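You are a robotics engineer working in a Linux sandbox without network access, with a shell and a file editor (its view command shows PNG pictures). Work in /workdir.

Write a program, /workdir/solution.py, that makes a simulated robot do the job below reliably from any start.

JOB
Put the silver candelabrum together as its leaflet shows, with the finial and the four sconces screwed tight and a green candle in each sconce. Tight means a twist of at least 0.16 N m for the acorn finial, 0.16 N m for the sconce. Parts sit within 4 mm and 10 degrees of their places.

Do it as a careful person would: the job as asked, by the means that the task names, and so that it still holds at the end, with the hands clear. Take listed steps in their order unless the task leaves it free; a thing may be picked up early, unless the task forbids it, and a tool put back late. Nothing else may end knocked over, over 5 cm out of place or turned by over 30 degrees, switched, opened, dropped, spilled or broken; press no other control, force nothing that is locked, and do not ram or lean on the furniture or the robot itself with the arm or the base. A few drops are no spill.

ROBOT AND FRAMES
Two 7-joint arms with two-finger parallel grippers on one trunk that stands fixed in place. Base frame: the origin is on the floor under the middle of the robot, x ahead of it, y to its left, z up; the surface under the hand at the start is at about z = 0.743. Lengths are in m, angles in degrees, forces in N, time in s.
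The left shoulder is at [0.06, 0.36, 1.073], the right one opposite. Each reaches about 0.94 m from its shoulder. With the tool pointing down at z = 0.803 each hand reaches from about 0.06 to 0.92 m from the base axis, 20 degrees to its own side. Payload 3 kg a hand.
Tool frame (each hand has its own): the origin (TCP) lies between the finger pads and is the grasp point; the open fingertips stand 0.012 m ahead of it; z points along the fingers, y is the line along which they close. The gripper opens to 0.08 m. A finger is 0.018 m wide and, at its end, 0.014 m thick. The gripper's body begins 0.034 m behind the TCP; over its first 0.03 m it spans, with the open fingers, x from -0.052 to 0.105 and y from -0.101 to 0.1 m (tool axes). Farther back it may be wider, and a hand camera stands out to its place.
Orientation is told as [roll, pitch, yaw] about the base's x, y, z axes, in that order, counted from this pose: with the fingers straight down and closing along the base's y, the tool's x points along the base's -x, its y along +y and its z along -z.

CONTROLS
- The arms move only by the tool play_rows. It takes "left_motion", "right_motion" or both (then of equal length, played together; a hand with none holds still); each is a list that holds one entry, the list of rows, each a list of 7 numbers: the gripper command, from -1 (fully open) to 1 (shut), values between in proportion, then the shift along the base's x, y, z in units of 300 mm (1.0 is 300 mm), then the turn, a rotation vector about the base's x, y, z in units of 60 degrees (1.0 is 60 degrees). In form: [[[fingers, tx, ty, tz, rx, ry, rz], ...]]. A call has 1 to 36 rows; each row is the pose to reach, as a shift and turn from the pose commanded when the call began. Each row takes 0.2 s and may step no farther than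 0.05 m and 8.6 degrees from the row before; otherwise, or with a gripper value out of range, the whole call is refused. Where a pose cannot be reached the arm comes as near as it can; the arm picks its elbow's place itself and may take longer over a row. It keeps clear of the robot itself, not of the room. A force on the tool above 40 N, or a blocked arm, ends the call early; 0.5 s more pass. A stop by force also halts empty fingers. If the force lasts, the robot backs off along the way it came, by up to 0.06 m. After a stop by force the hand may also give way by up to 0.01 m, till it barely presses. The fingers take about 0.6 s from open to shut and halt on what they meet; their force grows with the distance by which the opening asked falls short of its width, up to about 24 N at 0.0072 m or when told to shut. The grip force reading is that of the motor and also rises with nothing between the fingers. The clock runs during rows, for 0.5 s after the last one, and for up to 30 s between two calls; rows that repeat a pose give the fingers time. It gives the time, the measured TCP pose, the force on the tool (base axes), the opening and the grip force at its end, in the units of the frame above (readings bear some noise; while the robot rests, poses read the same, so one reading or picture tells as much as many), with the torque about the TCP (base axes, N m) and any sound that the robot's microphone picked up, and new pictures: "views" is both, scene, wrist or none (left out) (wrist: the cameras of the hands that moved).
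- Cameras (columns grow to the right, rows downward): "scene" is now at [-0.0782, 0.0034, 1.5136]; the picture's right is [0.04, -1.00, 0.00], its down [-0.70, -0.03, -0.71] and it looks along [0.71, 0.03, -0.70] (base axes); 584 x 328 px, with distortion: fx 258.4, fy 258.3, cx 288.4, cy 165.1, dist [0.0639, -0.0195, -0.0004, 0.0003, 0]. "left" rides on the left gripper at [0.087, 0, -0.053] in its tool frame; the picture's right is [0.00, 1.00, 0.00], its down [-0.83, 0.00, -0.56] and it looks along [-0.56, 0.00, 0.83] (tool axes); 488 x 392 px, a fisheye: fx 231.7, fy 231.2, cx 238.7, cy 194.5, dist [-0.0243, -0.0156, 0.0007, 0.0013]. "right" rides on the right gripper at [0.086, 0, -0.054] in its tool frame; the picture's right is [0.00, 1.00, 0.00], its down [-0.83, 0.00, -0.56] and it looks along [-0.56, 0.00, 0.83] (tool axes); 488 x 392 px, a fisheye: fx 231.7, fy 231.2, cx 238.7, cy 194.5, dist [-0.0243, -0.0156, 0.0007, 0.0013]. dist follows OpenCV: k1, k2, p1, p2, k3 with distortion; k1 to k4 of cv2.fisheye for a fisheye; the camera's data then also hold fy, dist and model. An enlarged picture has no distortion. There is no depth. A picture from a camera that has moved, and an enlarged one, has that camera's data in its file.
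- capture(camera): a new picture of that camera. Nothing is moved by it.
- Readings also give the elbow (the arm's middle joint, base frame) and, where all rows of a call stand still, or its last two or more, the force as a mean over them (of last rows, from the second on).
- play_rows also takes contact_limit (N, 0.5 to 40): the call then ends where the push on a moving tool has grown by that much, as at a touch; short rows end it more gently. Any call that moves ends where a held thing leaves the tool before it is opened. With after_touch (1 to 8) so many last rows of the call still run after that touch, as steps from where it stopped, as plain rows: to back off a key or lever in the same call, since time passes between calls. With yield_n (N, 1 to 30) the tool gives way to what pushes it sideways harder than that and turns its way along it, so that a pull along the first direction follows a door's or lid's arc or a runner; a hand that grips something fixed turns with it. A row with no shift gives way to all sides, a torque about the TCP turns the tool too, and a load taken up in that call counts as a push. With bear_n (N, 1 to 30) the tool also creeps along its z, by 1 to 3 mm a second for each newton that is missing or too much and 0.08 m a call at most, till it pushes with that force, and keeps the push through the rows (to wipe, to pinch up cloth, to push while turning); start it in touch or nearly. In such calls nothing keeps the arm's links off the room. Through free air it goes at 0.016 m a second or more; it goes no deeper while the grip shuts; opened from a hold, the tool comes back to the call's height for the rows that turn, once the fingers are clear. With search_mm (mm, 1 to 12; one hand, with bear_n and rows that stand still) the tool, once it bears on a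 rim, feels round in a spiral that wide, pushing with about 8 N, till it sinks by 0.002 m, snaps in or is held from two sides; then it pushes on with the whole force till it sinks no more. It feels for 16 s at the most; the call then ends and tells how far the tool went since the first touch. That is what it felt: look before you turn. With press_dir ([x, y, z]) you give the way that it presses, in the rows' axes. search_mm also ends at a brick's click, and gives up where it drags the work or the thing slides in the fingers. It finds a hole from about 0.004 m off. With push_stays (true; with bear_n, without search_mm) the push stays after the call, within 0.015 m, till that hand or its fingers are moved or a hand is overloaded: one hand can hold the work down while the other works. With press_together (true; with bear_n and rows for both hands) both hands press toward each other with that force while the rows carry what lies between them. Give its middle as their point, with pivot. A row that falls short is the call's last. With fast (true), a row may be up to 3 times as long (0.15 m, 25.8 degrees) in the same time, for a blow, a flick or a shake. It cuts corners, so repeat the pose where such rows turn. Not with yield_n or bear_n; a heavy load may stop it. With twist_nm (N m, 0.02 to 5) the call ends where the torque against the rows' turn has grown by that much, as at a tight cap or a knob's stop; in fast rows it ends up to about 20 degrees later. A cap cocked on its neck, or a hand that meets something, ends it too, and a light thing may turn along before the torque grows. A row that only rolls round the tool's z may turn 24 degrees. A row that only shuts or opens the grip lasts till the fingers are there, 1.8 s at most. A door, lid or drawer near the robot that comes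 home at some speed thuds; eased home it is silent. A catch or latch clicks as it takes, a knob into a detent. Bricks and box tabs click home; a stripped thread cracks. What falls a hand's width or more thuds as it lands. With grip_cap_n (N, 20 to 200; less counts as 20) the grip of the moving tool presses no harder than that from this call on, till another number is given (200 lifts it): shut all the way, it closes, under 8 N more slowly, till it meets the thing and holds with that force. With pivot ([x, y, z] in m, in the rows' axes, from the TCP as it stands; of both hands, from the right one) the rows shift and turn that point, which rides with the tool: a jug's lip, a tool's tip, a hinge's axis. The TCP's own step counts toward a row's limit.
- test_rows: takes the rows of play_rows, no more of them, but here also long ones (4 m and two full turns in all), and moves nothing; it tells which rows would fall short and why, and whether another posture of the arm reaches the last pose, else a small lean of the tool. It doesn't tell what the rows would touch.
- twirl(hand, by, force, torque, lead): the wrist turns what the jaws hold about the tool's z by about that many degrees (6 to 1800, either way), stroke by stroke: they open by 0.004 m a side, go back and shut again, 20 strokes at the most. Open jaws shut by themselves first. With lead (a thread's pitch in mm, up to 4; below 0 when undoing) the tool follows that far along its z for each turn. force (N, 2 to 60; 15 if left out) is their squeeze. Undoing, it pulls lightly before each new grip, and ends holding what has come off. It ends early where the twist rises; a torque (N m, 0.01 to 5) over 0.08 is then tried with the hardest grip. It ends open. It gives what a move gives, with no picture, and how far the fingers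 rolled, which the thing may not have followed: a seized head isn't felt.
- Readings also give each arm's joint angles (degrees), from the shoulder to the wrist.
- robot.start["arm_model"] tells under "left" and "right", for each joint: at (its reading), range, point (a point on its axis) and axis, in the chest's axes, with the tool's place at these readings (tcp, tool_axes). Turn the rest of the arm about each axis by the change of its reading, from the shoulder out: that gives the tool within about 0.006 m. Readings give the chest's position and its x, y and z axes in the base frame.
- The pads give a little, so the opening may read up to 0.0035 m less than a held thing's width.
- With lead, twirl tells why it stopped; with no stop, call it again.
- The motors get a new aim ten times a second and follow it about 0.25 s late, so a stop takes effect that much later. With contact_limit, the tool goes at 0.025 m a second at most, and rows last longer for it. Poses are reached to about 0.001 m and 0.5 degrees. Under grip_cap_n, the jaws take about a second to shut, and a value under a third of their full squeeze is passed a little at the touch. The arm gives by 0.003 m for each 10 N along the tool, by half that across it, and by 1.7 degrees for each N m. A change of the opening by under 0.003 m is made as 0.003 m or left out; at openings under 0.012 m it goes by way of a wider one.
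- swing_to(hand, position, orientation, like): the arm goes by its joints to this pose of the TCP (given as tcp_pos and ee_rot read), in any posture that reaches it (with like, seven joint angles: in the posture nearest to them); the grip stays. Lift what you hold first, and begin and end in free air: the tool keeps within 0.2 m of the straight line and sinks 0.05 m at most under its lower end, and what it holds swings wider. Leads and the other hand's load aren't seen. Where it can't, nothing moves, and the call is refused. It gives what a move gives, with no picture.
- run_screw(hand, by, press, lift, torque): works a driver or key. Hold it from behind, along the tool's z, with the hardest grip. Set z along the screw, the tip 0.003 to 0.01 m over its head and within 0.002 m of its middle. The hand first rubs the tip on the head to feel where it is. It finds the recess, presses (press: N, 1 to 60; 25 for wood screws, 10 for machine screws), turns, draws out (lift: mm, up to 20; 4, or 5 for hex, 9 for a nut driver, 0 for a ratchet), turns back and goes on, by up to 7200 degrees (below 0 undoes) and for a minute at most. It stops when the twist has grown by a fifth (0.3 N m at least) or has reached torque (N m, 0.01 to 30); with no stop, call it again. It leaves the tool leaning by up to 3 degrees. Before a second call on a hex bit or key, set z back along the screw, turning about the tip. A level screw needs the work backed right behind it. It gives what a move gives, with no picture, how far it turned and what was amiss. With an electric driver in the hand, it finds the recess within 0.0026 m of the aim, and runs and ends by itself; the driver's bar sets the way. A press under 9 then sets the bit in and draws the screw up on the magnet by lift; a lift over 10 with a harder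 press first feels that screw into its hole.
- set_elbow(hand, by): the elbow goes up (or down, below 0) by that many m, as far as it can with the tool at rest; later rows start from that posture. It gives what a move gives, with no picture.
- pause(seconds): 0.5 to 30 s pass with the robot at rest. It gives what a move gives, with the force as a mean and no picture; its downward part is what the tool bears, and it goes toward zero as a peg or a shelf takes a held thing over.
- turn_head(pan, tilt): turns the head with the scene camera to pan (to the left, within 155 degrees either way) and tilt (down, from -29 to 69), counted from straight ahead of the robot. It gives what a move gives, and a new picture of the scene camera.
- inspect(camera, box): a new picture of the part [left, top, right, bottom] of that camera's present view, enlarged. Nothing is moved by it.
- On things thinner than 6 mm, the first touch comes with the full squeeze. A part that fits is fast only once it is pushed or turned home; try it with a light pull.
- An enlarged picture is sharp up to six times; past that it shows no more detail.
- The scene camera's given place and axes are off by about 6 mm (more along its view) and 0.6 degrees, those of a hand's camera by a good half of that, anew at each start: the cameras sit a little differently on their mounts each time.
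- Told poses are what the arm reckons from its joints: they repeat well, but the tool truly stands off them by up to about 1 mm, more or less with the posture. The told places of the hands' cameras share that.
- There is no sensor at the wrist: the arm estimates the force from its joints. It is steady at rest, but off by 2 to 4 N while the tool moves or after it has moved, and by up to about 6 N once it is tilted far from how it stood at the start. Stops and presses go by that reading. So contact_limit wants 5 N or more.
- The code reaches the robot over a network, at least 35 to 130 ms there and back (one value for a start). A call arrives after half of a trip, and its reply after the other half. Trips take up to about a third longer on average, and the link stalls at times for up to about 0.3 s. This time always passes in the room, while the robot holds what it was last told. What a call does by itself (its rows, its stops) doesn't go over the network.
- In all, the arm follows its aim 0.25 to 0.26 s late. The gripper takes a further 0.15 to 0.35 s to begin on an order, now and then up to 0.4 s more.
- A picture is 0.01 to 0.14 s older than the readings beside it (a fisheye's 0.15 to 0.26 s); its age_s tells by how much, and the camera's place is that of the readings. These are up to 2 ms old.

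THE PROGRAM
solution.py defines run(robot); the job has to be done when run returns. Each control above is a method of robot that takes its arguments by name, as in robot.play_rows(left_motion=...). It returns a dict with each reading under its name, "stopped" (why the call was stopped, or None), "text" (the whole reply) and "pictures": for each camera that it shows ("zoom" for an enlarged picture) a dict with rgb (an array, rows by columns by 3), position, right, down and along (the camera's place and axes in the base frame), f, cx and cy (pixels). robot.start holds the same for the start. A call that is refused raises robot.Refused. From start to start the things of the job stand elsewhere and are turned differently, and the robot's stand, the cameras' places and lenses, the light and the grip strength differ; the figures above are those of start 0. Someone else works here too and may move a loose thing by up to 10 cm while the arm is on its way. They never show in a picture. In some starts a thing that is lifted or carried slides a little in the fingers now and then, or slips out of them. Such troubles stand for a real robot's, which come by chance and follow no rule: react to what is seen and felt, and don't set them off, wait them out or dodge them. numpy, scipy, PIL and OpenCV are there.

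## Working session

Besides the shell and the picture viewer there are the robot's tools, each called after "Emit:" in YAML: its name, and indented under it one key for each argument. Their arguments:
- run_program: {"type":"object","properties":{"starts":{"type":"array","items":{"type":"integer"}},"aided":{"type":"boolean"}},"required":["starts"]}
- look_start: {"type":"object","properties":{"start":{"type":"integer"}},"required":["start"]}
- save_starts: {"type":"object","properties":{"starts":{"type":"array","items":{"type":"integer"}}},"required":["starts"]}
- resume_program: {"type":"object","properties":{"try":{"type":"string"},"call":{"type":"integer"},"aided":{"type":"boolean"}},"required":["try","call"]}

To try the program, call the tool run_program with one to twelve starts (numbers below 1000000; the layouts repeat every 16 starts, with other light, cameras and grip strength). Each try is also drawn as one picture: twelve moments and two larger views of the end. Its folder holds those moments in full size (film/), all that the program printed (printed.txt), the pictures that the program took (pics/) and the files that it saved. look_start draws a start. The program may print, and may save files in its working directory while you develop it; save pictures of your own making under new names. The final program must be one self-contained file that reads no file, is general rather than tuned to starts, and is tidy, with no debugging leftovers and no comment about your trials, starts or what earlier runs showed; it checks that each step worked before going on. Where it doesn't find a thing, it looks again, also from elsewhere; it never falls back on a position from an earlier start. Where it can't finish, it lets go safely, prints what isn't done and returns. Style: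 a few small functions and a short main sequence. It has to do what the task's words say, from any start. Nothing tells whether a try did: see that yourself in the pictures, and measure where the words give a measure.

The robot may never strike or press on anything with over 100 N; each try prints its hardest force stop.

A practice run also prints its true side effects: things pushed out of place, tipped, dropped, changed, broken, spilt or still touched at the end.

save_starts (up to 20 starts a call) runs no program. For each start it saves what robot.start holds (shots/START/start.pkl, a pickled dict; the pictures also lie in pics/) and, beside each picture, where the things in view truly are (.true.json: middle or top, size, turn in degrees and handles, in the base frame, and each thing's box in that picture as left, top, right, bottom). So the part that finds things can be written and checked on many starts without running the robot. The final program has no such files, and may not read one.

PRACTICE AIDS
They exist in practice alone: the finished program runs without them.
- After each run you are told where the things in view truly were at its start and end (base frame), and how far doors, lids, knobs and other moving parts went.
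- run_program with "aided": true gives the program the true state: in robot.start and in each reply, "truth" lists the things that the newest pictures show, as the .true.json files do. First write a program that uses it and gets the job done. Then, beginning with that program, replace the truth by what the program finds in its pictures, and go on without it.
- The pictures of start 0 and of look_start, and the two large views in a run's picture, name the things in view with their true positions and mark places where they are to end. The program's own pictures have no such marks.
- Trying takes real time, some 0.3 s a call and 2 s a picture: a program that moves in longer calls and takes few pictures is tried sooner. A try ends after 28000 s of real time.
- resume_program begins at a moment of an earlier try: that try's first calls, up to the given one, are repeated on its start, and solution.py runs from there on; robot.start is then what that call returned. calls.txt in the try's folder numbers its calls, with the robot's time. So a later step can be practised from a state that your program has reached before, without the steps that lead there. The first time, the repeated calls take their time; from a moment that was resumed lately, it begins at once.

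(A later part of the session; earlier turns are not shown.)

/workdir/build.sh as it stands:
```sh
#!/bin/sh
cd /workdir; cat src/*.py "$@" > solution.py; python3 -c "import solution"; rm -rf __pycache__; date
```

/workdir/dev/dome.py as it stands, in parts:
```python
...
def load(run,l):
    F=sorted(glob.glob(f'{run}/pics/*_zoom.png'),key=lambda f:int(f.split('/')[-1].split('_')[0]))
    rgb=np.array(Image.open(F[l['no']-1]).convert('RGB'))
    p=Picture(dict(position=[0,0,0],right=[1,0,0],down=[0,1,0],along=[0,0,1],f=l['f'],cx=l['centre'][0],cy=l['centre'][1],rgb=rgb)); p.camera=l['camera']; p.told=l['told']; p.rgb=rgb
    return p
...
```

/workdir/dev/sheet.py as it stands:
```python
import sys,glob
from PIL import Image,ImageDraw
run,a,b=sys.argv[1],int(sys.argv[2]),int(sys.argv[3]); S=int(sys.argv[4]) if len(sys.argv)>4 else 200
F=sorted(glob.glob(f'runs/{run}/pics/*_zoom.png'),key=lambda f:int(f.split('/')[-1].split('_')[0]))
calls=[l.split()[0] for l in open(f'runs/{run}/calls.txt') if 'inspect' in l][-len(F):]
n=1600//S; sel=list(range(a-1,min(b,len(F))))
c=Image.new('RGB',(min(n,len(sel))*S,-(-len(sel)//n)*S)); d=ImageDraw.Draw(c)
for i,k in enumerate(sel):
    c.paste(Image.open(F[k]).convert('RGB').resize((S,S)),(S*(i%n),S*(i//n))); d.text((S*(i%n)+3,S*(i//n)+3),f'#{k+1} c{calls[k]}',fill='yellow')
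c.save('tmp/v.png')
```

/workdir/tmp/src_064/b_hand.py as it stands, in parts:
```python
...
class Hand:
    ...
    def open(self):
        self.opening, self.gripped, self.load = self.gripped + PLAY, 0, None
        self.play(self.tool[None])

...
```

View /workdir/tmp/v.png

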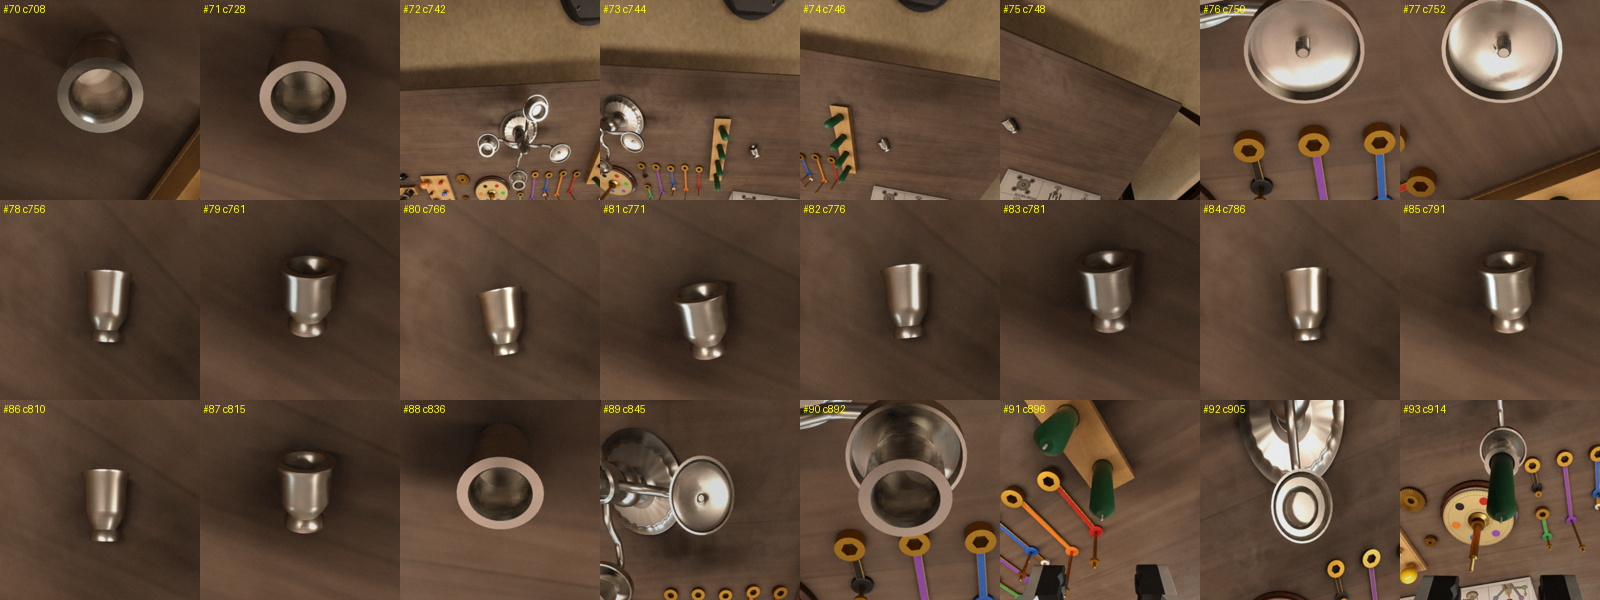

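```bash
cd /workdir && python3 - <<'E'
import glob,json
for d in sorted(glob.glob('shots/*')):
    n=int(d[6:])
    if n%16 in(2,4):
        for f in glob.glob(d+'/**/*scene.true.json',recursive=True):
            j=json.load(open(f)); j=j if isinstance(j,list) else j.get('things',j.get('truth'))
            print(n,n%16,[round(t['centre'][2]-.005,3) for t in j if 'pan' in t['name']][:1],end='; ')
E
./build.sh dev/hooks.py
```

```text
2 2 [0.736]; 306 2 [0.749]; 308 4 [0.744]; 322 2 [0.735]; 324 4 [0.747]; 338 2 [0.746]; 340 4 [0.731]; 354 2 [0.745]; 356 4 [0.733]; 370 2 [0.746]; 372 4 [0.744]; 386 2 [0.749]; 388 4 [0.746]; 4 4 [0.731]; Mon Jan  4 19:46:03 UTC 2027
```

Emit:
run_program:
  starts: [82002,82011]
  aided: true

```text
start 82002: the program ran to its end; ended at 1528 s after 789 calls; force stops 0; side effects: none; picture: runs/065_start82002/film.png
truly, at the start (base frame, m): candelabrum foot middle [0.759, 0.094, 0.802], turned -75.0 degrees; baluster stem middle [0.636, 0.208, 0.766], turned -94.0 degrees; four-armed branch middle [0.812, 0.285, 0.753], turned -102.0 degrees; drip pan middle [0.654, -0.039, 0.736], turned -88.0 degrees; green candle middle [0.625, -0.182, 0.786], turned -94.0 degrees; drip pan middle [0.611, 0.092, 0.736], turned -123.0 degrees; green candle middle [0.685, -0.186, 0.786], turned -94.0 degrees; drip pan middle [0.729, -0.043, 0.736], turned -91.0 degrees; green candle middle [0.745, -0.19, 0.786], turned -94.0 degrees; drip pan middle [0.831, -0.029, 0.736], turned -120.0 degrees; green candle middle [0.804, -0.194, 0.786], turned -94.0 degrees; acorn finial middle [0.589, 0.296, 0.75], turned -114.0 degrees; sconce middle [0.605, -0.099, 0.75], turned -108.0 degrees; sconce middle [0.651, 0.021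, 0.75], turned -111.0 degrees; sconce middle [0.733, -0.112, 0.75], turned -108.0 degrees; sconce middle [0.923, -0.138, 0.75], turned -120.0 degrees
truly, at the end (base frame, m): candelabrum foot middle [0.649, -0.47, 0.802], turned -110.0 degrees; baluster stem middle [0.648, -0.47, 0.796], turned -176.0 degrees; four-armed branch middle [0.648, -0.47, 0.853], turned 160.0 degrees; drip pan middle [0.572, -0.506, 0.872], turned 164.0 degrees; green candle middle [0.572, -0.506, 0.935], turned -136.0 degrees; drip pan middle [0.725, -0.434, 0.872], turned -113.0 degrees; green candle middle [0.726, -0.434, 0.935], turned -112.0 degrees; drip pan middle [0.685, -0.546, 0.872], turned -57.0 degrees; green candle middle [0.685, -0.547, 0.935], turned 150.0 degrees; drip pan middle [0.612, -0.394, 0.872], turned 169.0 degrees; green candle middle [0.613, -0.393, 0.935], turned -113.0 degrees; acorn finial middle [0.649, -0.47, 0.88], turned 148.0 degrees; sconce middle [0.685, -0.547, 0.888], turned -102.0 degrees; sconce middle [0.725, -0.434, 0.888], turned -164.0 degrees; sconce middle [0.572, -0.506, 0.888], turned -69.0 degrees; sconce middle [0.612, -0.393, 0.888], turned -141.0 degrees
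The candelabrum is complete.

start 82011: the program ran to its end; ended at 1595 s after 817 calls; force stops 0; side effects: none; picture: runs/065_start82011/film.png
truly, at the start (base frame, m): candelabrum foot middle [0.776, -0.011, 0.805], turned -101.0 degrees; baluster stem middle [0.589, 0.034, 0.77], turned -73.0 degrees; four-armed branch middle [0.837, 0.168, 0.757], turned -99.0 degrees; drip pan middle [0.635, -0.05, 0.74], turned -96.0 degrees; green candle middle [0.64, -0.275, 0.79], turned -95.0 degrees; drip pan middle [0.688, -0.132, 0.74], turned -84.0 degrees; green candle middle [0.7, -0.281, 0.79], turned -95.0 degrees; drip pan middle [0.775, -0.132, 0.74], turned -130.0 degrees; green candle middle [0.76, -0.287, 0.79], turned -95.0 degrees; drip pan middle [0.895, -0.104, 0.74], turned -73.0 degrees; green candle middle [0.819, -0.292, 0.79], turned -95.0 degrees; acorn finial middle [0.716, 0.107, 0.754], turned -102.0 degrees; sconce middle [0.547, -0.175, 0.754], turned -93.0 degrees; sconce middle [0.676, -0.194, 0.754], turned -71.0 degrees; sconce middle [0.762, -0.211, 0.754], turned -117.0 degrees; sconce middle [0.858, -0.213, 0.754], turned -113.0 degrees
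truly, at the end (base frame, m): candelabrum foot middle [0.6, -0.557, 0.805], turned -164.0 degrees; baluster stem middle [0.599, -0.557, 0.8], turned -133.0 degrees; four-armed branch middle [0.6, -0.557, 0.857], turned -165.0 degrees; drip pan middle [0.641, -0.484, 0.876], turned -111.0 degrees; green candle middle [0.526, -0.515, 0.939], turned -117.0 degrees; drip pan middle [0.674, -0.599, 0.876], turned 171.0 degrees; green candle middle [0.558, -0.631, 0.939], turned -133.0 degrees; drip pan middle [0.558, -0.632, 0.876], turned 114.0 degrees; green candle middle [0.673, -0.599, 0.939], turned -81.0 degrees; drip pan middle [0.527, -0.516, 0.876], turned -119.0 degrees; green candle middle [0.641, -0.484, 0.939], turned -70.0 degrees; acorn finial middle [0.6, -0.557, 0.884], turned -175.0 degrees; sconce middle [0.641, -0.483, 0.892], turned -130.0 degrees; sconce middle [0.673, -0.599, 0.892], turned -30.0 degrees; sconce middle [0.558, -0.631, 0.892], turned -90.0 degrees; sconce middle [0.526, -0.515, 0.892], turned -174.0 degrees
Setback: the foot has slipped
Setback: the finial has slipped
Setback: the pan has slipped
Setback: the candle has slipped
Setback: the candle does not go on
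The candelabrum is complete.
```

```bash
cd /workdir && cp tmp/solution_064.py solution.py; grep -n "PICK right sconce \[ *0.9" -B3 -A8 runs/065_start82002/trace.txt | cut -c1-170; echo; grep -n "candle has slipped" -B5 -A45 runs/065_start82011/trace.txt | cut -c1-200
```

```text
106-[603 1163s] PICK right candle [ 0.684 -0.186  0.814] y-1 t0
107-[609 1174s] SPOT [ 0.679 -0.733  0.733]
108-[625 1216s]   #54 sconce 0.85 d [-1.6  0.3  0. ] 0.0 err [0.2 0.2 1.7] tilt 0
109:[625 1216s] PICK right sconce [ 0.916 -0.139  0.761] y173 t45
110-[631 1228s] SPOT [ 0.755 -0.086  0.733]
111-[645 1257s]   #55 sconce 0.83 d [-1.   0.6  0. ] 0.0 err [-1.2 -0.3  1.7] tilt 0
112-[645 1257s] PICK right sconce [ 0.754 -0.085  0.761] y-1 t0
113-[654 1274s]   #56 pan 0.66 d [ 1.  -0.8  0. ] 0.0 err [-0.2  0.2  1.7] tilt 0
114-[658 1283s] INSERT sconce [-0.8  0.7 -0.1] [-0.5, 1.4, -0.6] w 30.2
115-[692 1347s] TIGHT sconce 10 [ 0.8  2.2 -0.5] 0.04/30.2 -0.17/29.2 -0.04/30.2 0.02/29.5 -0.04/29.9 0.13/29.9 0.05/29.9 0.19/29.9 0.29/29.9 0.53/29.9
116-[697 1353s]   #57 sconce 0.76 d [ 0.8  2.8 -0. ] 0.0 err [-0.4  0.   1.8] tilt 0
117-[697 1353s] SEATED sconce True 0.76

116-[657 1279s]   #69 sconce 0.69 d [-0.8  0.9 -0.4] 0.0 err [ 0.5 -0.2  0.5] tilt 0
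117-[657 1279s] SEATED sconce True 0.69
118-[661 1285s]   #70 candle 0.71 d [ 0.5 -0.   0. ] 0.0 err [ 0.8 -0.1  0.8] tilt 0
119-[661 1285s] PICK right candle [ 0.82  -0.292  0.817] y-43 t0
120-[668 1297s]   STOP play_rows ng left the tool; the commanded pose is now the measured one [-1.9, 0.1, 0.7] [-1.0, 0.1, 0.3]
121:[668 1297s] MISHAP the candle has slipped
122-[681 1314s] SURVEY 0.7358 [0.735] 16 ca[ 0.819 -0.292] ca[ 0.759 -0.286] ca[ 0.7   -0.281] ca[ 0.641 -0.275]
123-[683 1323s]   #75 candle 0.07 d [-0.7  4.   2. ] 0.0 err [   1.5 -203.5  151.8] tilt 0
124-[685 1326s]   #76 candle 0.18 d [-3.9  1.5 -2. ] 0.0 err [  -1.7 -206.   147.8] tilt 0
125-[685 1326s] SEATED candle False 0.07 0.18
126-[689 1332s]   #77 candle 0.71 d [0.5 0.  0. ] 0.0 err [ 0.1 -0.4  0.8] tilt 0
127-[689 1332s] PICK right candle [ 0.819 -0.292  0.817] y-43 t0
128-[698 1348s]   #78 sconce 0.76 d [ 0.  -1.5  0. ] 0.0 err [ 1.2 -1.   0.8] tilt 0
129-[702 1358s] INSERT candle [-0.5 -0.4 -0.1] [-1.1, -0.3, 0.5] w 19.5
130-[706 1362s]   #79 candle 0.71 d [ 0.9 -0.6 -2. ] 0.0 err [ 2.1 -0.6 -1.2] tilt 0
131-[706 1362s] SEATED candle True 0.71
132-[710 1369s]   #80 candle 0.73 d [ 1.1 -0.6  0. ] 0.0 err [0.4 0.  0.8] tilt 0
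133-[710 1369s] PICK right candle [ 0.76  -0.287  0.817] y2 t8
134-[719 1385s]   #81 sconce 0.81 d [-0.7  1.2  0. ] 0.0 err [-0.2 -0.4  0.8] tilt 0
135-[723 1398s] INSERT candle [-0.3 -0.2  0.6] [-1.9, -0.5, 1.1] w 19.2
136-[728 1404s]   #82 candle 0.61 d [ 1.5 -0.9 -2. ] 0.0 err [ 2.3 -1.3 -1.2] tilt 0
137-[728 1404s] SEATED candle True 0.61
138-[732 1412s]   #83 candle 0.71 d [-0.  -0.9  0. ] 0.0 err [ 0.4 -0.7  0.8] tilt 0
139-[732 1412s] PICK right candle [ 0.7   -0.282  0.817] y1 t8
140-[741 1430s]   #84 sconce 0.78 d [-0.8 -0.2  0. ] 0.0 err [ 0.4 -0.6  0.8] tilt 0
141-[745 1443s] INSERT candle [0.  0.1 0.1] [-0.9, 0.1, 1.7] w 19.2
142-[749 1447s]   #85 candle 0.73 d [ 1.2 -1.2 -2. ] 0.0 err [ 1.6 -1.9 -1.2] tilt 0
143-[749 1447s] SEATED candle True 0.73
144-[753 1455s]   #86 candle 0.68 d [-0.6 -0.6  0. ] 0.0 err [ 0.1 -0.9  0.8] tilt 0
145-[753 1455s] PICK right candle [ 0.64  -0.276  0.817] y-1 t0
146-[762 1473s]   #87 sconce 0.79 d [-2.3  0.7  0. ] 0.0 err [ 0.2 -0.1  0.8] tilt 0
147-[766 1484s]   STOP play_rows stopped in row 17 (right hand): the force on the tool changed by as much as was asked; the commanded pose now lies on the row's line, as far along as the tool got [-3.
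148-[766 1484s]   SHORT right [ 0.527 -0.516  0.966] [ 0.2 -0.1 16.5] [ 0.1  0.1 -0.2] [-7.8, -2.5, -10.7, 135.6, -0.6, 47.2, -4.2]
149-[768 1503s]   SEARCH ['the right tool went since the first touch: [-0.0009, 0.0001, -0.0038]']
150-[768 1503s] MISHAP the candle does not go on
151-[768 1503s] INSERT candle [-0.4 -0.1 13. ] [-1.2, 2.2, 5.0] w 19.0
152-[769 1504s] SPOT [ 0.561 -0.321  0.736]
153-[776 1522s]   STOP play_rows stopped in row 9 (right hand): the force on the tool changed by as much as was asked; the commanded pose now lies on the row's line, as far along as the tool got [-1.4
154-[776 1522s]   SHORT right [ 0.562 -0.321  0.812] [ 0.1  0.3 12.8] [-0.   0.1  0.1] [3.6, 18.8, 0.7, 136.3, -0.5, 25.2, -7.3]
155-[789 1540s] SURVEY 0.7358 [0.735] 16 ca[ 0.56  -0.321]
156-[791 1549s]   #92 candle 0.10 d [-3.8  4.   1.1] 0.0 err [-118.5  -27.3    1.9] tilt 0
157-[793 1552s]   #93 candle 0.06 d [-0.6  2.6 -0. ] 0.0 err [-115.3  -28.7    0.8] tilt 0
158-[793 1552s] SEATED candle False 0.10 0.06
159-[797 1557s]   #94 candle 0.71 d [ 0.  -0.7  0. ] 0.0 err [ 0.1 -0.4  0.8] tilt 0
160-[797 1557s] PICK right candle [ 0.56  -0.321  0.812] y-4 t0
161-[806 1574s]   #95 sconce 0.78 d [ 0.2 -0.5  0. ] 0.0 err [ 0.5 -0.8  0.8] tilt 0
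162-[810 1587s] INSERT candle [-0.1  0.6 -0.3] [-1.6, 1.0, -0.1] w 19.8
163-[814 1591s]   #96 candle 0.73 d [ 1.5 -0.6 -2. ] 0.0 err [ 2.  -1.4 -1.2] tilt 0
164-[814 1591s] SEATED candle True 0.73
```

```bash
cd /workdir && awk '{d=$2-p; p=$2; printf "%s:%s%.1f ", $1, substr($4,1,1), d}' runs/064_start82011/calls.txt | tr ' ' '\n' | awk -F: '$1>=270 && $1<=372 || $1>=728 && $1<=838' | tr '\n' ' '; python3 dev/sheet.py 064_start82011 29 60
```

```text
270:p1.6 271:i0.2 272:p1.6 273:p2.4 274:p1.1 275:p4.2 276:p1.3 277:p2.0 278:p1.1 279:i0.1 280:p3.8 281:p1.2 282:p3.9 283:i0.1 284:p1.3 285:p4.1 286:p1.1 287:p1.6 288:p1.1 289:p1.1 290:p1.1 291:p1.0 292:p1.8 293:p3.9 294:p1.0 295:i0.0 296:p2.6 297:i0.0 298:p2.2 299:i0.0 300:p2.2 301:i0.0 302:p17.0 303:i0.0 304:p2.8 305:i0.1 306:p3.8 307:p1.2 308:p3.9 309:i0.0 310:p1.4 311:p4.1 312:p1.1 313:p1.6 314:p1.1 315:p1.4 316:p1.0 317:p1.1 318:p1.1 319:p1.7 320:p4.2 321:p1.1 322:i0.0 323:p2.6 324:i0.0 325:p2.2 326:i0.1 327:p2.1 328:i0.1 329:p16.7 330:i0.1 331:p2.8 332:i0.0 333:p3.9 334:p1.1 335:p3.9 336:i0.1 337:p1.3 338:p4.1 339:p1.2 340:p1.7 341:p1.2 342:p1.5 343:p2.5 344:p4.5 345:p1.4 346:i0.1 347:p1.6 348:p2.4 349:p1.1 350:p4.2 351:p1.1 352:p1.9 353:p1.2 354:p1.1 355:i0.1 356:p4.6 357:p2.8 358:p1.1 359:p3.7 360:i0.1 361:p1.3 362:p4.1 363:p1.2 364:p1.5 365:p1.1 366:p1.4 367:p1.1 368:p1.1 369:p1.0 370:p1.8 371:p4.6 372:p2.6 728:i0.0 729:p1.3 730:p4.1 731:p1.2 732:p1.5 733:p1.8 734:p1.6 735:p1.2 736:p1.0 737:p1.1 738:p1.1 739:p1.3 740:p4.0 741:p1.1 742:i0.0 743:p2.6 744:i0.1 745:p2.1 746:i0.1 747:p2.1 748:i0.0 749:p23.8 750:i0.1 751:p2.8 752:i0.0 753:p3.3 754:p1.1 755:p2.2 756:i0.0 757:p1.3 758:p1.6 759:p1.1 760:p2.3 761:i0.1 762:p1.3 763:p1.6 764:p1.1 765:p2.3 766:i0.1 767:p1.3 768:p1.3 769:p1.2 770:p2.1 771:i0.0 772:p1.4 773:p1.6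 774:p1.1 775:p2.3 776:i0.1 777:p1.3 778:p1.5 779:p1.2 780:p2.3 781:i0.1 782:p1.3 783:p1.6 784:p1.1 785:p2.4 786:i0.0 787:p1.3 788:p1.6 789:p1.1 790:p2.3 791:i0.1 792:p1.3 793:p5.8 794:p1.1 795:p1.7 796:p1.8 797:p1.5 798:p1.8 799:p1.1 800:p1.2 801:p3.9 802:p1.1 803:p3.6 804:p1.1 805:p2.0 806:p1.3 807:p1.6 808:p1.1 809:p2.3 810:i0.1 811:p1.2 812:p1.6 813:p1.2 814:p2.1 815:i0.0 816:p1.4 817:p1.7 818:p1.2 819:p6.9 820:p1.2 821:p1.5 822:p1.1 823:p1.6 824:p1.8 825:p3.0 826:p1.1 827:p3.8 828:p1.1 829:p3.6 830:p1.1 831:p1.9 832:p1.4 833:p2.3 834:p1.2 835:p3.3 836:i0.0 837:p1.3 838:p4.1 
```

View /workdir/tmp/v.png

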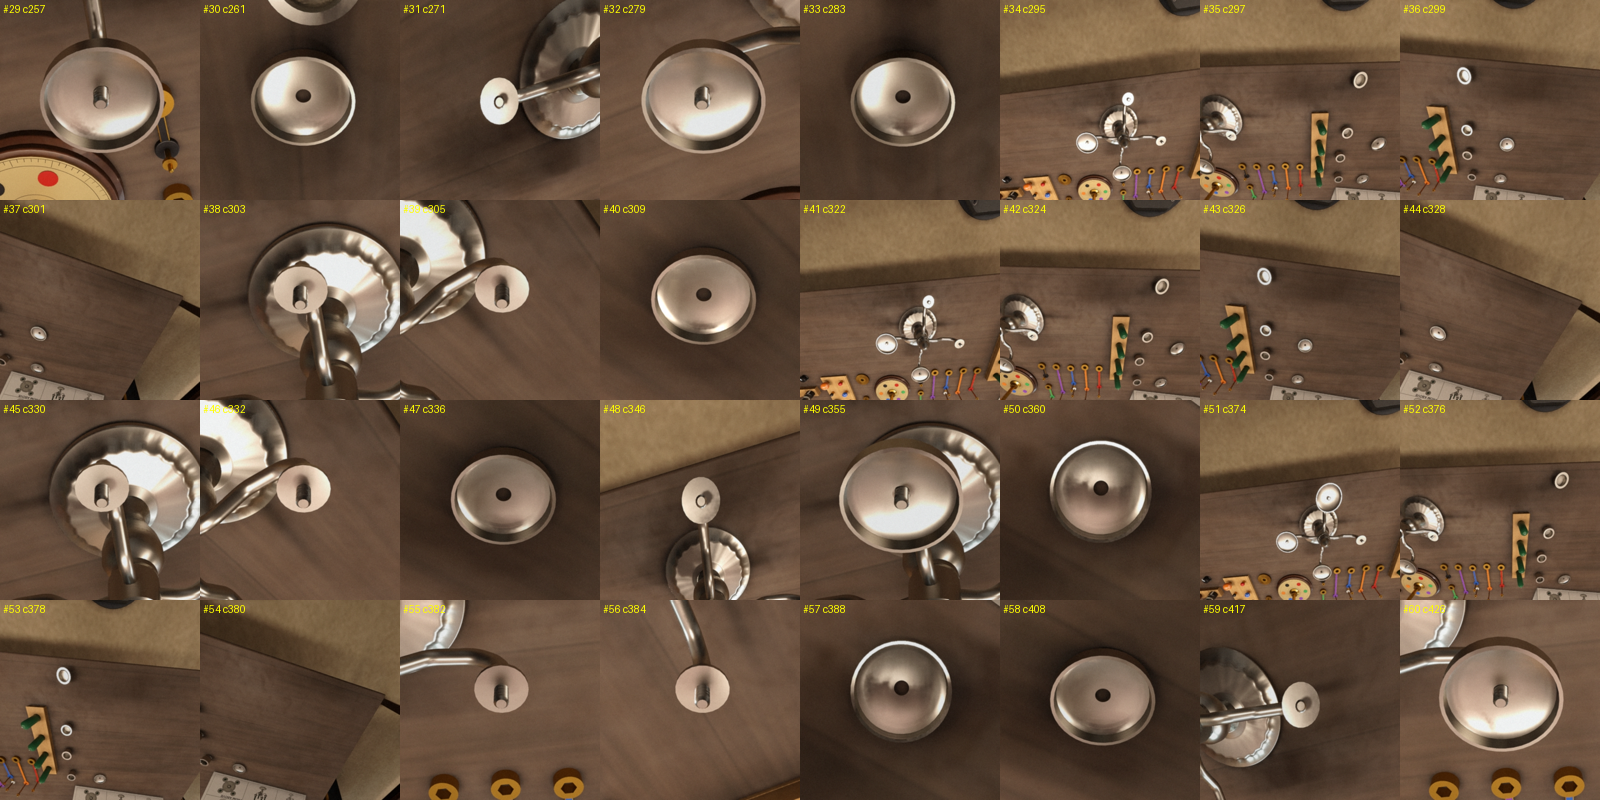

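```bash
cd /workdir && cat > solution.py <<'E'
def run(robot):
    s=robot.start
    print(s.get('stopped'),[s.get('right_'+k) for k in('tcp_pos','ee_rot','ft_force','grip_width')])
E
awk '{d=$2-p; p=$2; printf "%s:%s%.1f ", $1, substr($4,1,1), d}' runs/064_start82011/calls.txt | tr ' ' '\n' | awk -F: '$1>=836 || $1>=384 && $1<=430' | tr '\n' ' '
```

```text
384:i0.0 385:p4.9 386:p1.1 387:p3.7 388:i0.1 389:p1.3 390:p4.1 391:p1.2 392:p1.7 393:p1.1 394:p1.6 395:p1.2 396:p2.6 397:p1.1 398:p1.9 399:p1.2 400:p3.3 401:p1.2 402:p1.9 403:p1.4 404:p4.5 405:p1.5 406:p1.2 407:p3.9 408:i0.1 409:p1.3 410:p4.1 411:p1.2 412:p1.7 413:p1.1 414:p1.6 415:p1.8 416:p4.7 417:i0.1 418:p1.6 419:p2.3 420:p1.2 421:p4.1 422:p0.9 423:p2.0 424:p1.1 425:p1.2 426:i0.0 427:s1.2 428:p2.8 429:p1.1 430:p3.3 836:i0.0 837:p1.3 838:p4.1 839:p1.2 840:p1.5 841:p1.7 842:p1.5 843:p2.1 844:p4.1 845:i0.1 846:p1.6 847:p2.6 848:p1.1 849:p3.7 850:p0.8 851:p1.7 852:p1.2 853:p3.5 854:p1.7 855:p3.5 856:p1.1 857:p3.6 858:p1.6 859:p3.5 860:p1.2 861:p3.7 862:p1.7 863:p4.5 864:p1.7 865:p3.8 866:p1.7 867:p2.3 868:p1.2 869:p1.6 870:p0.8 871:p1.1 872:p1.6 873:p0.8 874:p1.1 875:p1.7 876:p0.7 877:p1.1 878:p1.2 879:p0.8 880:p1.2 881:p1.4 882:p0.7 883:p1.2 884:p1.8 885:p0.7 886:p1.2 887:p1.6 888:p0.8 889:p1.5 890:p2.0 891:p1.3 892:i0.1 893:p3.1 894:p1.1 895:p1.2 896:i0.0 897:p1.2 898:p4.1 899:p1.2 900:p1.5 901:p1.7 902:p1.5 903:p1.2 904:p4.1 905:i0.1 906:p1.6 907:p1.6 908:p1.1 909:p5.1 910:p1.2 911:p1.9 912:p1.2 913:p1.1 914:i0.1 915:p3.2 916:p1.1 917:p1.1 918:i0.1 919:p1.2 920:p4.1 921:p1.2 922:p1.5 923:p1.1 924:p1.6 925:p3.4 926:p4.5 927:i0.0 928:p1.5 929:p4.8 930:p1.1 931:p5.3 932:p1.2 933:p1.9 934:p1.2 935:p1.1 936:i0.1 937:p3.5 938:p1.2 939:p1.1 940:i0.0 941:p1.2 942:p4.2 943:p1.1 944:p1.5 945:p1.2 946:p1.5 947:p1.9 948:p3.9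 949:i0.0 950:p1.7 951:p4.8 952:p1.1 953:p5.3 954:p1.2 955:p1.9 956:p1.4 957:i0.0 958:p3.1 959:p1.1 960:p1.8 961:i0.0 962:p1.2 963:p4.1 964:p1.2 965:p1.7 966:p1.2 967:p1.5 968:p1.2 969:p3.7 970:i0.1 971:p1.6 972:p4.8 973:p1.1 974:p5.2 975:p1.1 976:p2.0 977:p1.1 978:p1.1 979:i0.1 980:p1.1 981:p1.0 982:p2.2 
```

Emit:
resume_program:
  try: "064_start82011"
  call: 727

```text
start 82011: the program ran to its end; ended at 1335 s after 0 calls; force stops 1, the hardest at 40 N; side effects: none; picture: runs/066_start82011/film.png
truly, at the start (base frame, m): candelabrum foot middle [0.776, -0.011, 0.805], turned -101.0 degrees; baluster stem middle [0.589, 0.034, 0.77], turned -73.0 degrees; four-armed branch middle [0.837, 0.168, 0.757], turned -99.0 degrees; drip pan middle [0.635, -0.05, 0.74], turned -96.0 degrees; green candle middle [0.64, -0.275, 0.79], turned -95.0 degrees; drip pan middle [0.688, -0.132, 0.74], turned -84.0 degrees; green candle middle [0.7, -0.281, 0.79], turned -95.0 degrees; drip pan middle [0.775, -0.132, 0.74], turned -130.0 degrees; green candle middle [0.76, -0.287, 0.79], turned -95.0 degrees; drip pan middle [0.895, -0.104, 0.74], turned -73.0 degrees; green candle middle [0.819, -0.292, 0.79], turned -95.0 degrees; acorn finial middle [0.716, 0.107, 0.754], turned -102.0 degrees; sconce middle [0.547, -0.175, 0.754], turned -93.0 degrees; sconce middle [0.676, -0.194, 0.754], turned -71.0 degrees; sconce middle [0.762, -0.211, 0.754], turned -117.0 degrees; sconce middle [0.858, -0.213, 0.754], turned -113.0 degrees
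truly, at the end (base frame, m): candelabrum foot middle [0.597, -0.572, 0.805], turned -151.0 degrees; baluster stem middle [0.597, -0.572, 0.8], turned -143.0 degrees; four-armed branch middle [0.597, -0.573, 0.857], turned 119.0 degrees; drip pan middle [0.679, -0.595, 0.876], turned -134.0 degrees; green candle middle [0.64, -0.275, 0.79], turned -95.0 degrees; drip pan middle [0.574, -0.653, 0.876], turned -147.0 degrees; green candle middle [0.7, -0.281, 0.79], turned -95.0 degrees; drip pan middle [0.516, -0.548, 0.876], turned 179.0 degrees; green candle middle [0.76, -0.287, 0.79], turned -95.0 degrees; drip pan middle [0.622, -0.491, 0.876], turned -120.0 degrees; green candle middle [0.819, -0.292, 0.79], turned -95.0 degrees; acorn finial middle [0.597, -0.572, 0.884], turned -177.0 degrees; sconce middle [0.679, -0.596, 0.892], turned -147.0 degrees; sconce middle [0.574, -0.654, 0.892], turned -57.0 degrees; sconce middle [0.516, -0.549, 0.892], turned -122.0 degrees; sconce middle [0.764, -0.133, 0.754], turned -117.0 degrees
None [[0.765, -0.1342, 0.8489], [0.2, -0.1, 19.3], [-0.8, 1.3, 0.8], 0.0458]
```

```bash
cd /workdir && cp solution.py tmp/probe.py && cp tmp/solution_064.py solution.py
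```

```text
(no output)
```

```bash
cd /workdir && cp tmp/probe.py solution.py && awk '{d=$2-p; p=$2; printf "%s:%s%.1f ", $1, substr($4,1,1), d}' runs/064_start82011/calls.txt | tr ' ' '\n' | awk -F: '$1>=30 && $1<=200 || $1>=696 && $1<=728' | tr '\n' ' '
```

```text
30:p34.5 31:p1.6 32:i0.0 33:p1.2 34:p4.2 35:p1.1 36:p1.6 37:p1.1 38:p1.6 39:p2.3 40:p4.6 41:p1.7 42:p1.1 43:p6.0 44:p1.1 45:p3.6 46:p1.1 47:p1.9 48:p1.2 49:p1.1 50:i0.1 51:s1.4 52:p4.2 53:p1.1 54:p2.8 55:i0.0 56:p1.3 57:p4.1 58:p1.2 59:p1.5 60:p1.2 61:p1.6 62:p2.1 63:p4.5 64:p2.2 65:i0.0 66:p1.6 67:p1.9 68:p1.2 69:p7.3 70:p1.8 71:p1.1 72:p2.0 73:p5.1 74:p2.1 75:p1.1 76:p2.0 77:p1.1 78:p2.0 79:p1.1 80:p1.6 81:i0.0 82:p1.2 83:p3.0 84:p4.7 85:p1.8 86:p1.1 87:p3.4 88:i0.0 89:p1.2 90:p4.2 91:p1.1 92:p1.6 93:p1.1 94:p1.5 95:p1.9 96:p2.7 97:p1.2 98:p2.7 99:p1.1 100:p3.4 101:p1.1 102:p2.0 103:p1.3 104:p4.6 105:p2.3 106:p4.4 107:p1.1 108:p3.4 109:i0.0 110:p1.2 111:p4.2 112:p1.1 113:p1.8 114:p1.1 115:p1.6 116:p2.2 117:p4.7 118:p2.5 119:i0.1 120:p1.2 121:p1.2 122:i0.0 123:p1.6 124:p2.1 125:p1.2 126:p5.5 127:p1.1 128:p2.0 129:s0.8 130:p2.0 131:s0.8 132:i0.1 133:s1.0 134:p2.3 135:p3.7 136:p1.2 137:p3.9 138:i0.1 139:p1.2 140:p4.1 141:p1.2 142:p1.5 143:p1.2 144:p1.5 145:p1.2 146:p1.6 147:p1.1 148:p1.5 149:p1.2 150:p3.3 151:p1.2 152:p1.9 153:p1.4 154:p3.7 155:p4.4 156:p1.1 157:p4.0 158:i0.0 159:p1.2 160:p4.2 161:p1.1 162:p1.5 163:p1.2 164:p1.5 165:p2.3 166:p4.6 167:p2.5 168:i0.1 169:p1.6 170:p1.7 171:p1.2 172:p4.0 173:p0.7 174:p1.8 175:p1.1 176:p3.8 177:p1.1 178:p3.5 179:p1.2 180:p3.7 181:p1.2 182:p3.5 183:p1.2 184:p3.5 185:p1.1 186:p3.9 187:p1.0 188:p3.7 189:p1.1 190:p3.8 191:p1.1 192:p3.8 193:p0.9 194:p3.7 195:p1.0 196:p3.7 197:p1.2 198:p3.7 199:p1.1 200:p3.7 696:p0.7 697:p1.6 698:p1.6 699:p0.7 700:p1.6 701:p1.9 702:p2.0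 703:i0.0 704:p4.8 705:p2.7 706:p1.2 707:p3.3 708:i0.1 709:p1.2 710:p4.2 711:p1.1 712:p1.5 713:p1.2 714:p1.5 715:p1.7 716:p1.9 717:p1.1 718:p3.4 719:p1.1 720:p3.4 721:p0.9 722:p2.0 723:p1.3 724:p4.6 725:p1.5 726:p1.2 727:p3.3 728:i0.0 
```

Emit:
resume_program:
  try: "064_start82011"
  call: 235

```text
start 82011: the program ran to its end; ended at 463 s after 0 calls; force stops 0; side effects: none; picture: runs/067_start82011/film.png
truly, at the start (base frame, m): candelabrum foot middle [0.776, -0.011, 0.805], turned -101.0 degrees; baluster stem middle [0.589, 0.034, 0.77], turned -73.0 degrees; four-armed branch middle [0.837, 0.168, 0.757], turned -99.0 degrees; drip pan middle [0.635, -0.05, 0.74], turned -96.0 degrees; green candle middle [0.64, -0.275, 0.79], turned -95.0 degrees; drip pan middle [0.688, -0.132, 0.74], turned -84.0 degrees; green candle middle [0.7, -0.281, 0.79], turned -95.0 degrees; drip pan middle [0.775, -0.132, 0.74], turned -130.0 degrees; green candle middle [0.76, -0.287, 0.79], turned -95.0 degrees; drip pan middle [0.895, -0.104, 0.74], turned -73.0 degrees; green candle middle [0.819, -0.292, 0.79], turned -95.0 degrees; acorn finial middle [0.716, 0.107, 0.754], turned -102.0 degrees; sconce middle [0.547, -0.175, 0.754], turned -93.0 degrees; sconce middle [0.676, -0.194, 0.754], turned -71.0 degrees; sconce middle [0.762, -0.211, 0.754], turned -117.0 degrees; sconce middle [0.858, -0.213, 0.754], turned -113.0 degrees
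truly, at the end (base frame, m): candelabrum foot middle [0.593, -0.567, 0.805], turned -147.0 degrees; baluster stem middle [0.593, -0.567, 0.8], turned -138.0 degrees; four-armed branch middle [0.593, -0.568, 0.857], turned 124.0 degrees; drip pan middle [0.635, -0.05, 0.74], turned -96.0 degrees; green candle middle [0.64, -0.275, 0.79], turned -95.0 degrees; drip pan middle [0.688, -0.132, 0.74], turned -84.0 degrees; green candle middle [0.7, -0.281, 0.79], turned -95.0 degrees; drip pan middle [0.775, -0.132, 0.74], turned -130.0 degrees; green candle middle [0.76, -0.287, 0.79], turned -95.0 degrees; drip pan middle [0.895, -0.104, 0.74], turned -73.0 degrees; green candle middle [0.819, -0.292, 0.79], turned -95.0 degrees; acorn finial middle [0.593, -0.567, 0.884], turned -173.0 degrees; sconce middle [0.547, -0.175, 0.754], turned -93.0 degrees; sconce middle [0.676, -0.194, 0.754], turned -71.0 degrees; sconce middle [0.762, -0.211, 0.754], turned -117.0 degrees; sconce middle [0.858, -0.213, 0.754], turned -113.0 degrees
None [[0.6359, -0.0498, 0.9057], [0.0, 0.2, -0.2], [-0.2, 1.6, 0.0], 0.0619]
```

```bash
cd /workdir && cp tmp/solution_064.py solution.py
```

```text
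(no output)
```

```bash
cd /workdir && md5sum solution.py tmp/solution_064.py && awk '{d=$2-p; p=$2; printf "%s:%s%.1f ", $1, substr($4,1,1), d}' runs/064_start82011/calls.txt | tr ' ' '\n' | awk -F: '$1>=235 && $1<=270 || $1>=430 && $1<=700' | tr '\n' ' '; grep -h "passed its limit" runs/0[4-6]*/trace.txt | cut -c1-130; grep -l "passed its limit" runs/0[3-6]*/trace.txt
```

```text
de3b3926fa4c3a1bd2bfc30553903630  solution.py
de3b3926fa4c3a1bd2bfc30553903630  tmp/solution_064.py
235:p4.0 236:p1.1 237:p4.0 238:i0.0 239:p1.3 240:p4.2 241:p1.1 242:p1.6 243:p1.1 244:p1.6 245:p2.0 246:p4.5 247:p1.8 248:i0.0 249:p1.7 250:p2.3 251:p1.1 252:p4.2 253:p1.1 254:p1.9 255:p1.2 256:p1.1 257:i0.1 258:p3.7 259:p1.1 260:p4.0 261:i0.0 262:p1.3 263:p4.1 264:p1.2 265:p1.5 266:p1.2 267:p1.5 268:p2.3 269:p4.5 270:p1.6 430:p3.3 431:i0.1 432:p1.2 433:p4.2 434:p1.1 435:p1.7 436:p1.7 437:p1.6 438:p2.0 439:p5.0 440:i0.0 441:p1.7 442:p2.3 443:p1.1 444:p3.8 445:p0.7 446:p1.7 447:p1.0 448:p3.5 449:p1.7 450:p3.9 451:p1.1 452:p3.8 453:p1.7 454:p4.3 455:p1.9 456:p3.5 457:p1.6 458:p4.5 459:p1.9 460:p3.8 461:p1.6 462:p2.4 463:p0.9 464:p1.6 465:p0.8 466:p1.1 467:p1.7 468:p0.7 469:p1.1 470:p1.7 471:p0.7 472:p1.2 473:p1.6 474:p0.7 475:p1.0 476:p1.6 477:p0.8 478:p1.1 479:p1.6 480:p0.8 481:p1.1 482:p1.7 483:p0.7 484:p1.1 485:p1.7 486:p0.7 487:p1.2 488:p1.6 489:p0.7 490:p1.0 491:p1.1 492:p0.8 493:p1.1 494:p1.1 495:p0.8 496:p0.9 497:p1.2 498:p0.7 499:p1.2 500:p1.7 501:p0.7 502:p1.6 503:p1.9 504:s1.3 505:p2.1 506:i0.0 507:p3.3 508:p1.2 509:p3.3 510:i0.0 511:p1.3 512:p4.1 513:p1.2 514:p1.7 515:p1.8 516:p1.5 517:p2.7 518:p5.0 519:i0.0 520:p1.7 521:p2.5 522:p1.1 523:p3.6 524:p0.7 525:p1.8 526:p1.1 527:p3.7 528:p2.0 529:p3.7 530:p1.2 531:p3.7 532:p1.6 533:p3.8 534:p1.1 535:p3.6 536:p1.6 537:p3.7 538:p1.4 539:p3.5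 540:p1.7 541:p2.3 542:p1.6 543:p1.1 544:p0.8 545:p1.1 546:p1.7 547:p0.7 548:p1.4 549:p1.4 550:p0.7 551:p1.1 552:p0.9 553:p0.8 554:p0.9 555:p1.1 556:p0.8 557:p1.1 558:p1.2 559:p0.7 560:p1.1 561:p1.7 562:p0.7 563:p1.2 564:p1.1 565:p0.7 566:p1.2 567:p1.3 568:p0.8 569:p1.1 570:p1.3 571:p0.8 572:p1.1 573:p1.9 574:p0.8 575:p1.2 576:p1.3 577:p0.8 578:p1.1 579:p1.6 580:p0.8 581:p0.9 582:p1.7 583:p0.7 584:p1.1 585:p1.0 586:p0.7 587:p1.0 588:p1.3 589:p0.8 590:p0.9 591:p1.6 592:p0.8 593:p1.1 594:p1.2 595:p0.7 596:p1.1 597:p1.7 598:p0.7 599:p1.2 600:p1.1 601:p0.7 602:p1.2 603:p1.3 604:p0.8 605:p1.1 606:p3.5 607:p2.1 608:p0.7 609:p2.0 610:p1.7 611:p0.7 612:p1.6 613:p1.1 614:p0.7 615:p2.0 616:p1.2 617:p0.7 618:p1.5 619:p1.5 620:p0.7 621:p1.4 622:p1.6 623:p0.8 624:p1.5 625:p2.0 626:p1.1 627:p4.8 628:i0.0 629:p3.7 630:p1.1 631:p3.4 632:i0.0 633:p1.3 634:p4.1 635:p1.1 636:p1.6 637:p1.8 638:p1.6 639:p2.0 640:p4.3 641:i0.1 642:p1.6 643:p2.6 644:p1.1 645:p3.6 646:p0.7 647:p1.6 648:p1.1 649:p3.8 650:p1.6 651:p4.5 652:p1.9 653:p3.7 654:p1.7 655:p3.5 656:p1.1 657:p3.6 658:p1.8 659:p3.8 660:p1.5 661:p3.8 662:p1.6 663:p2.3 664:p1.6 665:p1.6 666:p0.8 667:p1.3 668:p1.5 669:p0.7 670:p1.6 671:p1.7 672:p0.7 673:p1.8 674:p1.8 675:p0.8 676:p1.3 677:p1.7 678:p0.7 679:p1.8 680:p1.6 681:p0.8 682:p1.5 683:p1.7 684:p0.7 685:p1.6 686:p1.6 687:p0.8 688:p1.5 689:p1.7 690:p0.7 691:p2.0 692:p1.1 693:p0.8 694:p1.5 695:p1.2 696:p0.7 697:p1.6 698:p1.6 699:p0.7 700:p1.6 [546 1092s]   STOP play_rows stopped in row 1 (right hand): the force on the tool passed its limit at 40 N (the readings are from 
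[72 166s]   STOP play_rows stopped in row 2 (right hand): the force on the tool passed its limit at 40 N (the readings are from af
[37 89s]   STOP play_rows stopped in row 4 (left hand): the force on the tool passed its limit at 59 N (the readings are from afte
[99 210s]   STOP play_rows stopped in row 3 (right hand): the force on the tool passed its limit at 40 N (the readings are from af
[217 445s]   STOP play_rows stopped in row 1 (right hand): the force on the tool passed its limit at 40 N (the readings are from a
[312 604s]   STOP play_rows stopped in row 3 (right hand): the force on the tool passed its limit at 70 N (the readings are from a
[373 747s]   STOP play_rows stopped in row 6 (right hand): the force on the tool passed its limit at 46 N (the readings are from a
runs/031_start108/trace.txt
runs/031_start115/trace.txt
runs/033_start10/trace.txt
runs/033_start108/trace.txt
runs/034_start108/trace.txt
runs/035_start223/trace.txt
runs/042_start300/trace.txt
runs/042_start305/trace.txt
runs/042_start389/trace.txt
runs/043_start306/trace.txt
runs/047_start420/trace.txt
runs/053_start52011/trace.txt
runs/062_start402/trace.txt
```

```bash
cd /workdir && grep -A2 "passed its limit" runs/042_start300/trace.txt runs/047_start420/trace.txt | cut -c1-420; awk '$1>=540 && $1<=550' runs/042_start300/joints.txt;  awk '$1>=212 && $1<=220' runs/047_start420/joints.txt; python3 dev/sheet.py 064_start82011 61 71
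```

```text
runs/042_start300/trace.txt:[546 1092s]   STOP play_rows stopped in row 1 (right hand): the force on the tool passed its limit at 40 N (the readings are from after the stop); the commanded pose is now the measured one [-1.1, -1.3, -0.8] [-0.2, 1.2, 0.8]
runs/042_start300/trace.txt-[605 1165s] TIGHT sconce 28 [-0.5  0.4 -0.3] -0.09/29.3 -0.03/30.2 0.06/29.1 -0.02/30.2 0.08/29.1 0.00/29.1 0.04/29.1 0.17/29.0 0.07/29.7 -0.04/29.6 -0.03/29.6 -0.02/29.6 -0.02/29.6 -0.02/29.6 -0.02/29.5 -0.02/29.5 -0.02/29.5 -0.03/29.5 0.01/29.5 0.08/29.4 -0.11/29.1 0.00/29.1 0.05/29.1 -0.03/30.2 -0.02/30.1 0.09/30.1 0.23/30.1 0.33/30.1
runs/042_start300/trace.txt-[608 1172s]   #55 sconce 0.73 d [-1.2  0.3 -0.8] 0.0 err [-0.  -0.3 -1.1] tilt 0
--
runs/047_start420/trace.txt:[217 445s]   STOP play_rows stopped in row 1 (right hand): the force on the tool passed its limit at 40 N (the readings are from after the stop); the commanded pose is now the measured one [0.0, -2.2, -0.4] [-0.1, 5.4, 0.9]
runs/047_start420/trace.txt-[263 498s] TIGHT finial 29 [-1.  -0.2  0. ] 0.02/25.7 0.10/24.5 -0.02/25.7 0.21/24.5 0.02/25.7 0.01/24.5 -0.05/25.4 -0.07/24.5 0.05/25.4 -0.03/25.4 -0.02/25.4 -0.02/25.4 0.08/25.4 -0.07/25.4 -0.03/25.4 0.09/25.4 0.07/25.1 -0.01/24.5 0.15/24.5 0.04/24.5 0.18/24.5 0.00/24.5 0.14/24.5 0.23/24.5 0.17/25.1 0.21/25.4 0.28/25.4 0.05/25.4 0.03/25.1
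runs/047_start420/trace.txt-[267 504s]   #26 hub 0.14 d [-2.5 11.7  0. ] 0.0 err [-0.5 12.6  1.1] tilt 0
540 play_ r [ 0.529 -0.51   0.9  ] [ 0  0 -9] [-10   7  -8 139   2  34 -10] [-0.8, -1.0, 0.3] 0.0291
541 play_ r [ 0.529 -0.51   0.9  ] [ 0  0 -9] [-10   7  -8 139   2  34 -10] [-0.8, -1.3, 0.4] 0.0461
542 play_ r [ 0.529 -0.51   0.9  ] [ 0  0 -9] [-10   7  -8 139   2  34 -10] [-1.0, -1.4, 0.2] 0.029
543 play_ r [ 0.529 -0.51   0.9  ] [  0   0 -15] [-10   7  -8 139   2  34  -5] [-5.1, 1.3, 0.1] 0.029
544 play_ r [ 0.529 -0.51   0.9  ] [  0   0 -15] [ -9   7  -8 139   2  34  -4] [-2.0, 0.7, -0.6] 0.046
545 play_ r [ 0.529 -0.51   0.9  ] [  0   0 -15] [ -9   7  -8 139   2  34  -4] [-2.1, 0.8, -0.5] 0.0291
546 play_ r [ 0.528 -0.509  0.9  ] [  0   0 -16] [ -9   7  -8 139   3  34  -4] [-0.2, 1.2, 0.8] 0.0297
547 play_ r [ 0.528 -0.51   0.9  ] [  0   0 -16] [-10   7  -8 139   3  34  -4] [-0.2, -1.4, -0.1] 0.0456
548 play_ r [ 0.528 -0.509  0.9  ] [  0   0 -16] [ -9   7  -8 139   3  34  -4] [-3.1, -0.6, 0.5] 0.0296
549 play_ r [ 0.528 -0.509  0.9  ] [  0   0 -22] [ -9   7  -9 139   3  34   2] [-1.1, 1.0, -1.0] 0.0296
550 play_ r [ 0.528 -0.51   0.899] [  0   0 -22] [ -9   7  -9 139   3  34   2] [-0.7, -0.7, 0.2] 0.0456
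212 play_ r [ 0.615 -0.539  0.893] [  0   0 -11] [  1  21 -19 120  11  40 -14] [0.3, 0.7, -0.9] 0.0415
213 play_ r [ 0.615 -0.539  0.893] [  0   0 -11] [  1  21 -19 120  11  40 -14] [0.1, 1.1, -0.8] 0.0254
214 play_ r [ 0.615 -0.539  0.893] [  0   0 -16] [  2  21 -20 120  11  40  -9] [-0.2, 1.3, 1.2] 0.0254
215 play_ r [ 0.615 -0.539  0.893] [  0   0 -16] [  2  21 -20 120  11  40  -9] [0.0, 2.1, 1.1] 0.0415
216 play_ r [ 0.615 -0.539  0.893] [  0   0 -16] [  2  21 -20 120  11  40  -9] [0.0, 1.7, 1.0] 0.0254
217 play_ r [ 0.615 -0.537  0.89 ] [  0   0 -18] [  2  22 -20 120  11  40  -7] [-0.1, 5.4, 0.9] 0.0254
218 play_ r [ 0.615 -0.537  0.89 ] [  0   0 -18] [  2  21 -20 120  11  40  -7] [-0.5, 1.9, 0.7] 0.0415
219 play_ r [ 0.615 -0.537  0.89 ] [  0   0 -18] [  2  21 -20 120  11  40  -7] [-0.6, 1.8, 0.6] 0.0254
220 play_ r [ 0.615 -0.537  0.89 ] [  0   0 -23] [  3  22 -21 120  12  40  -3] [2.1, 5.8, -5.3] 0.0254
```

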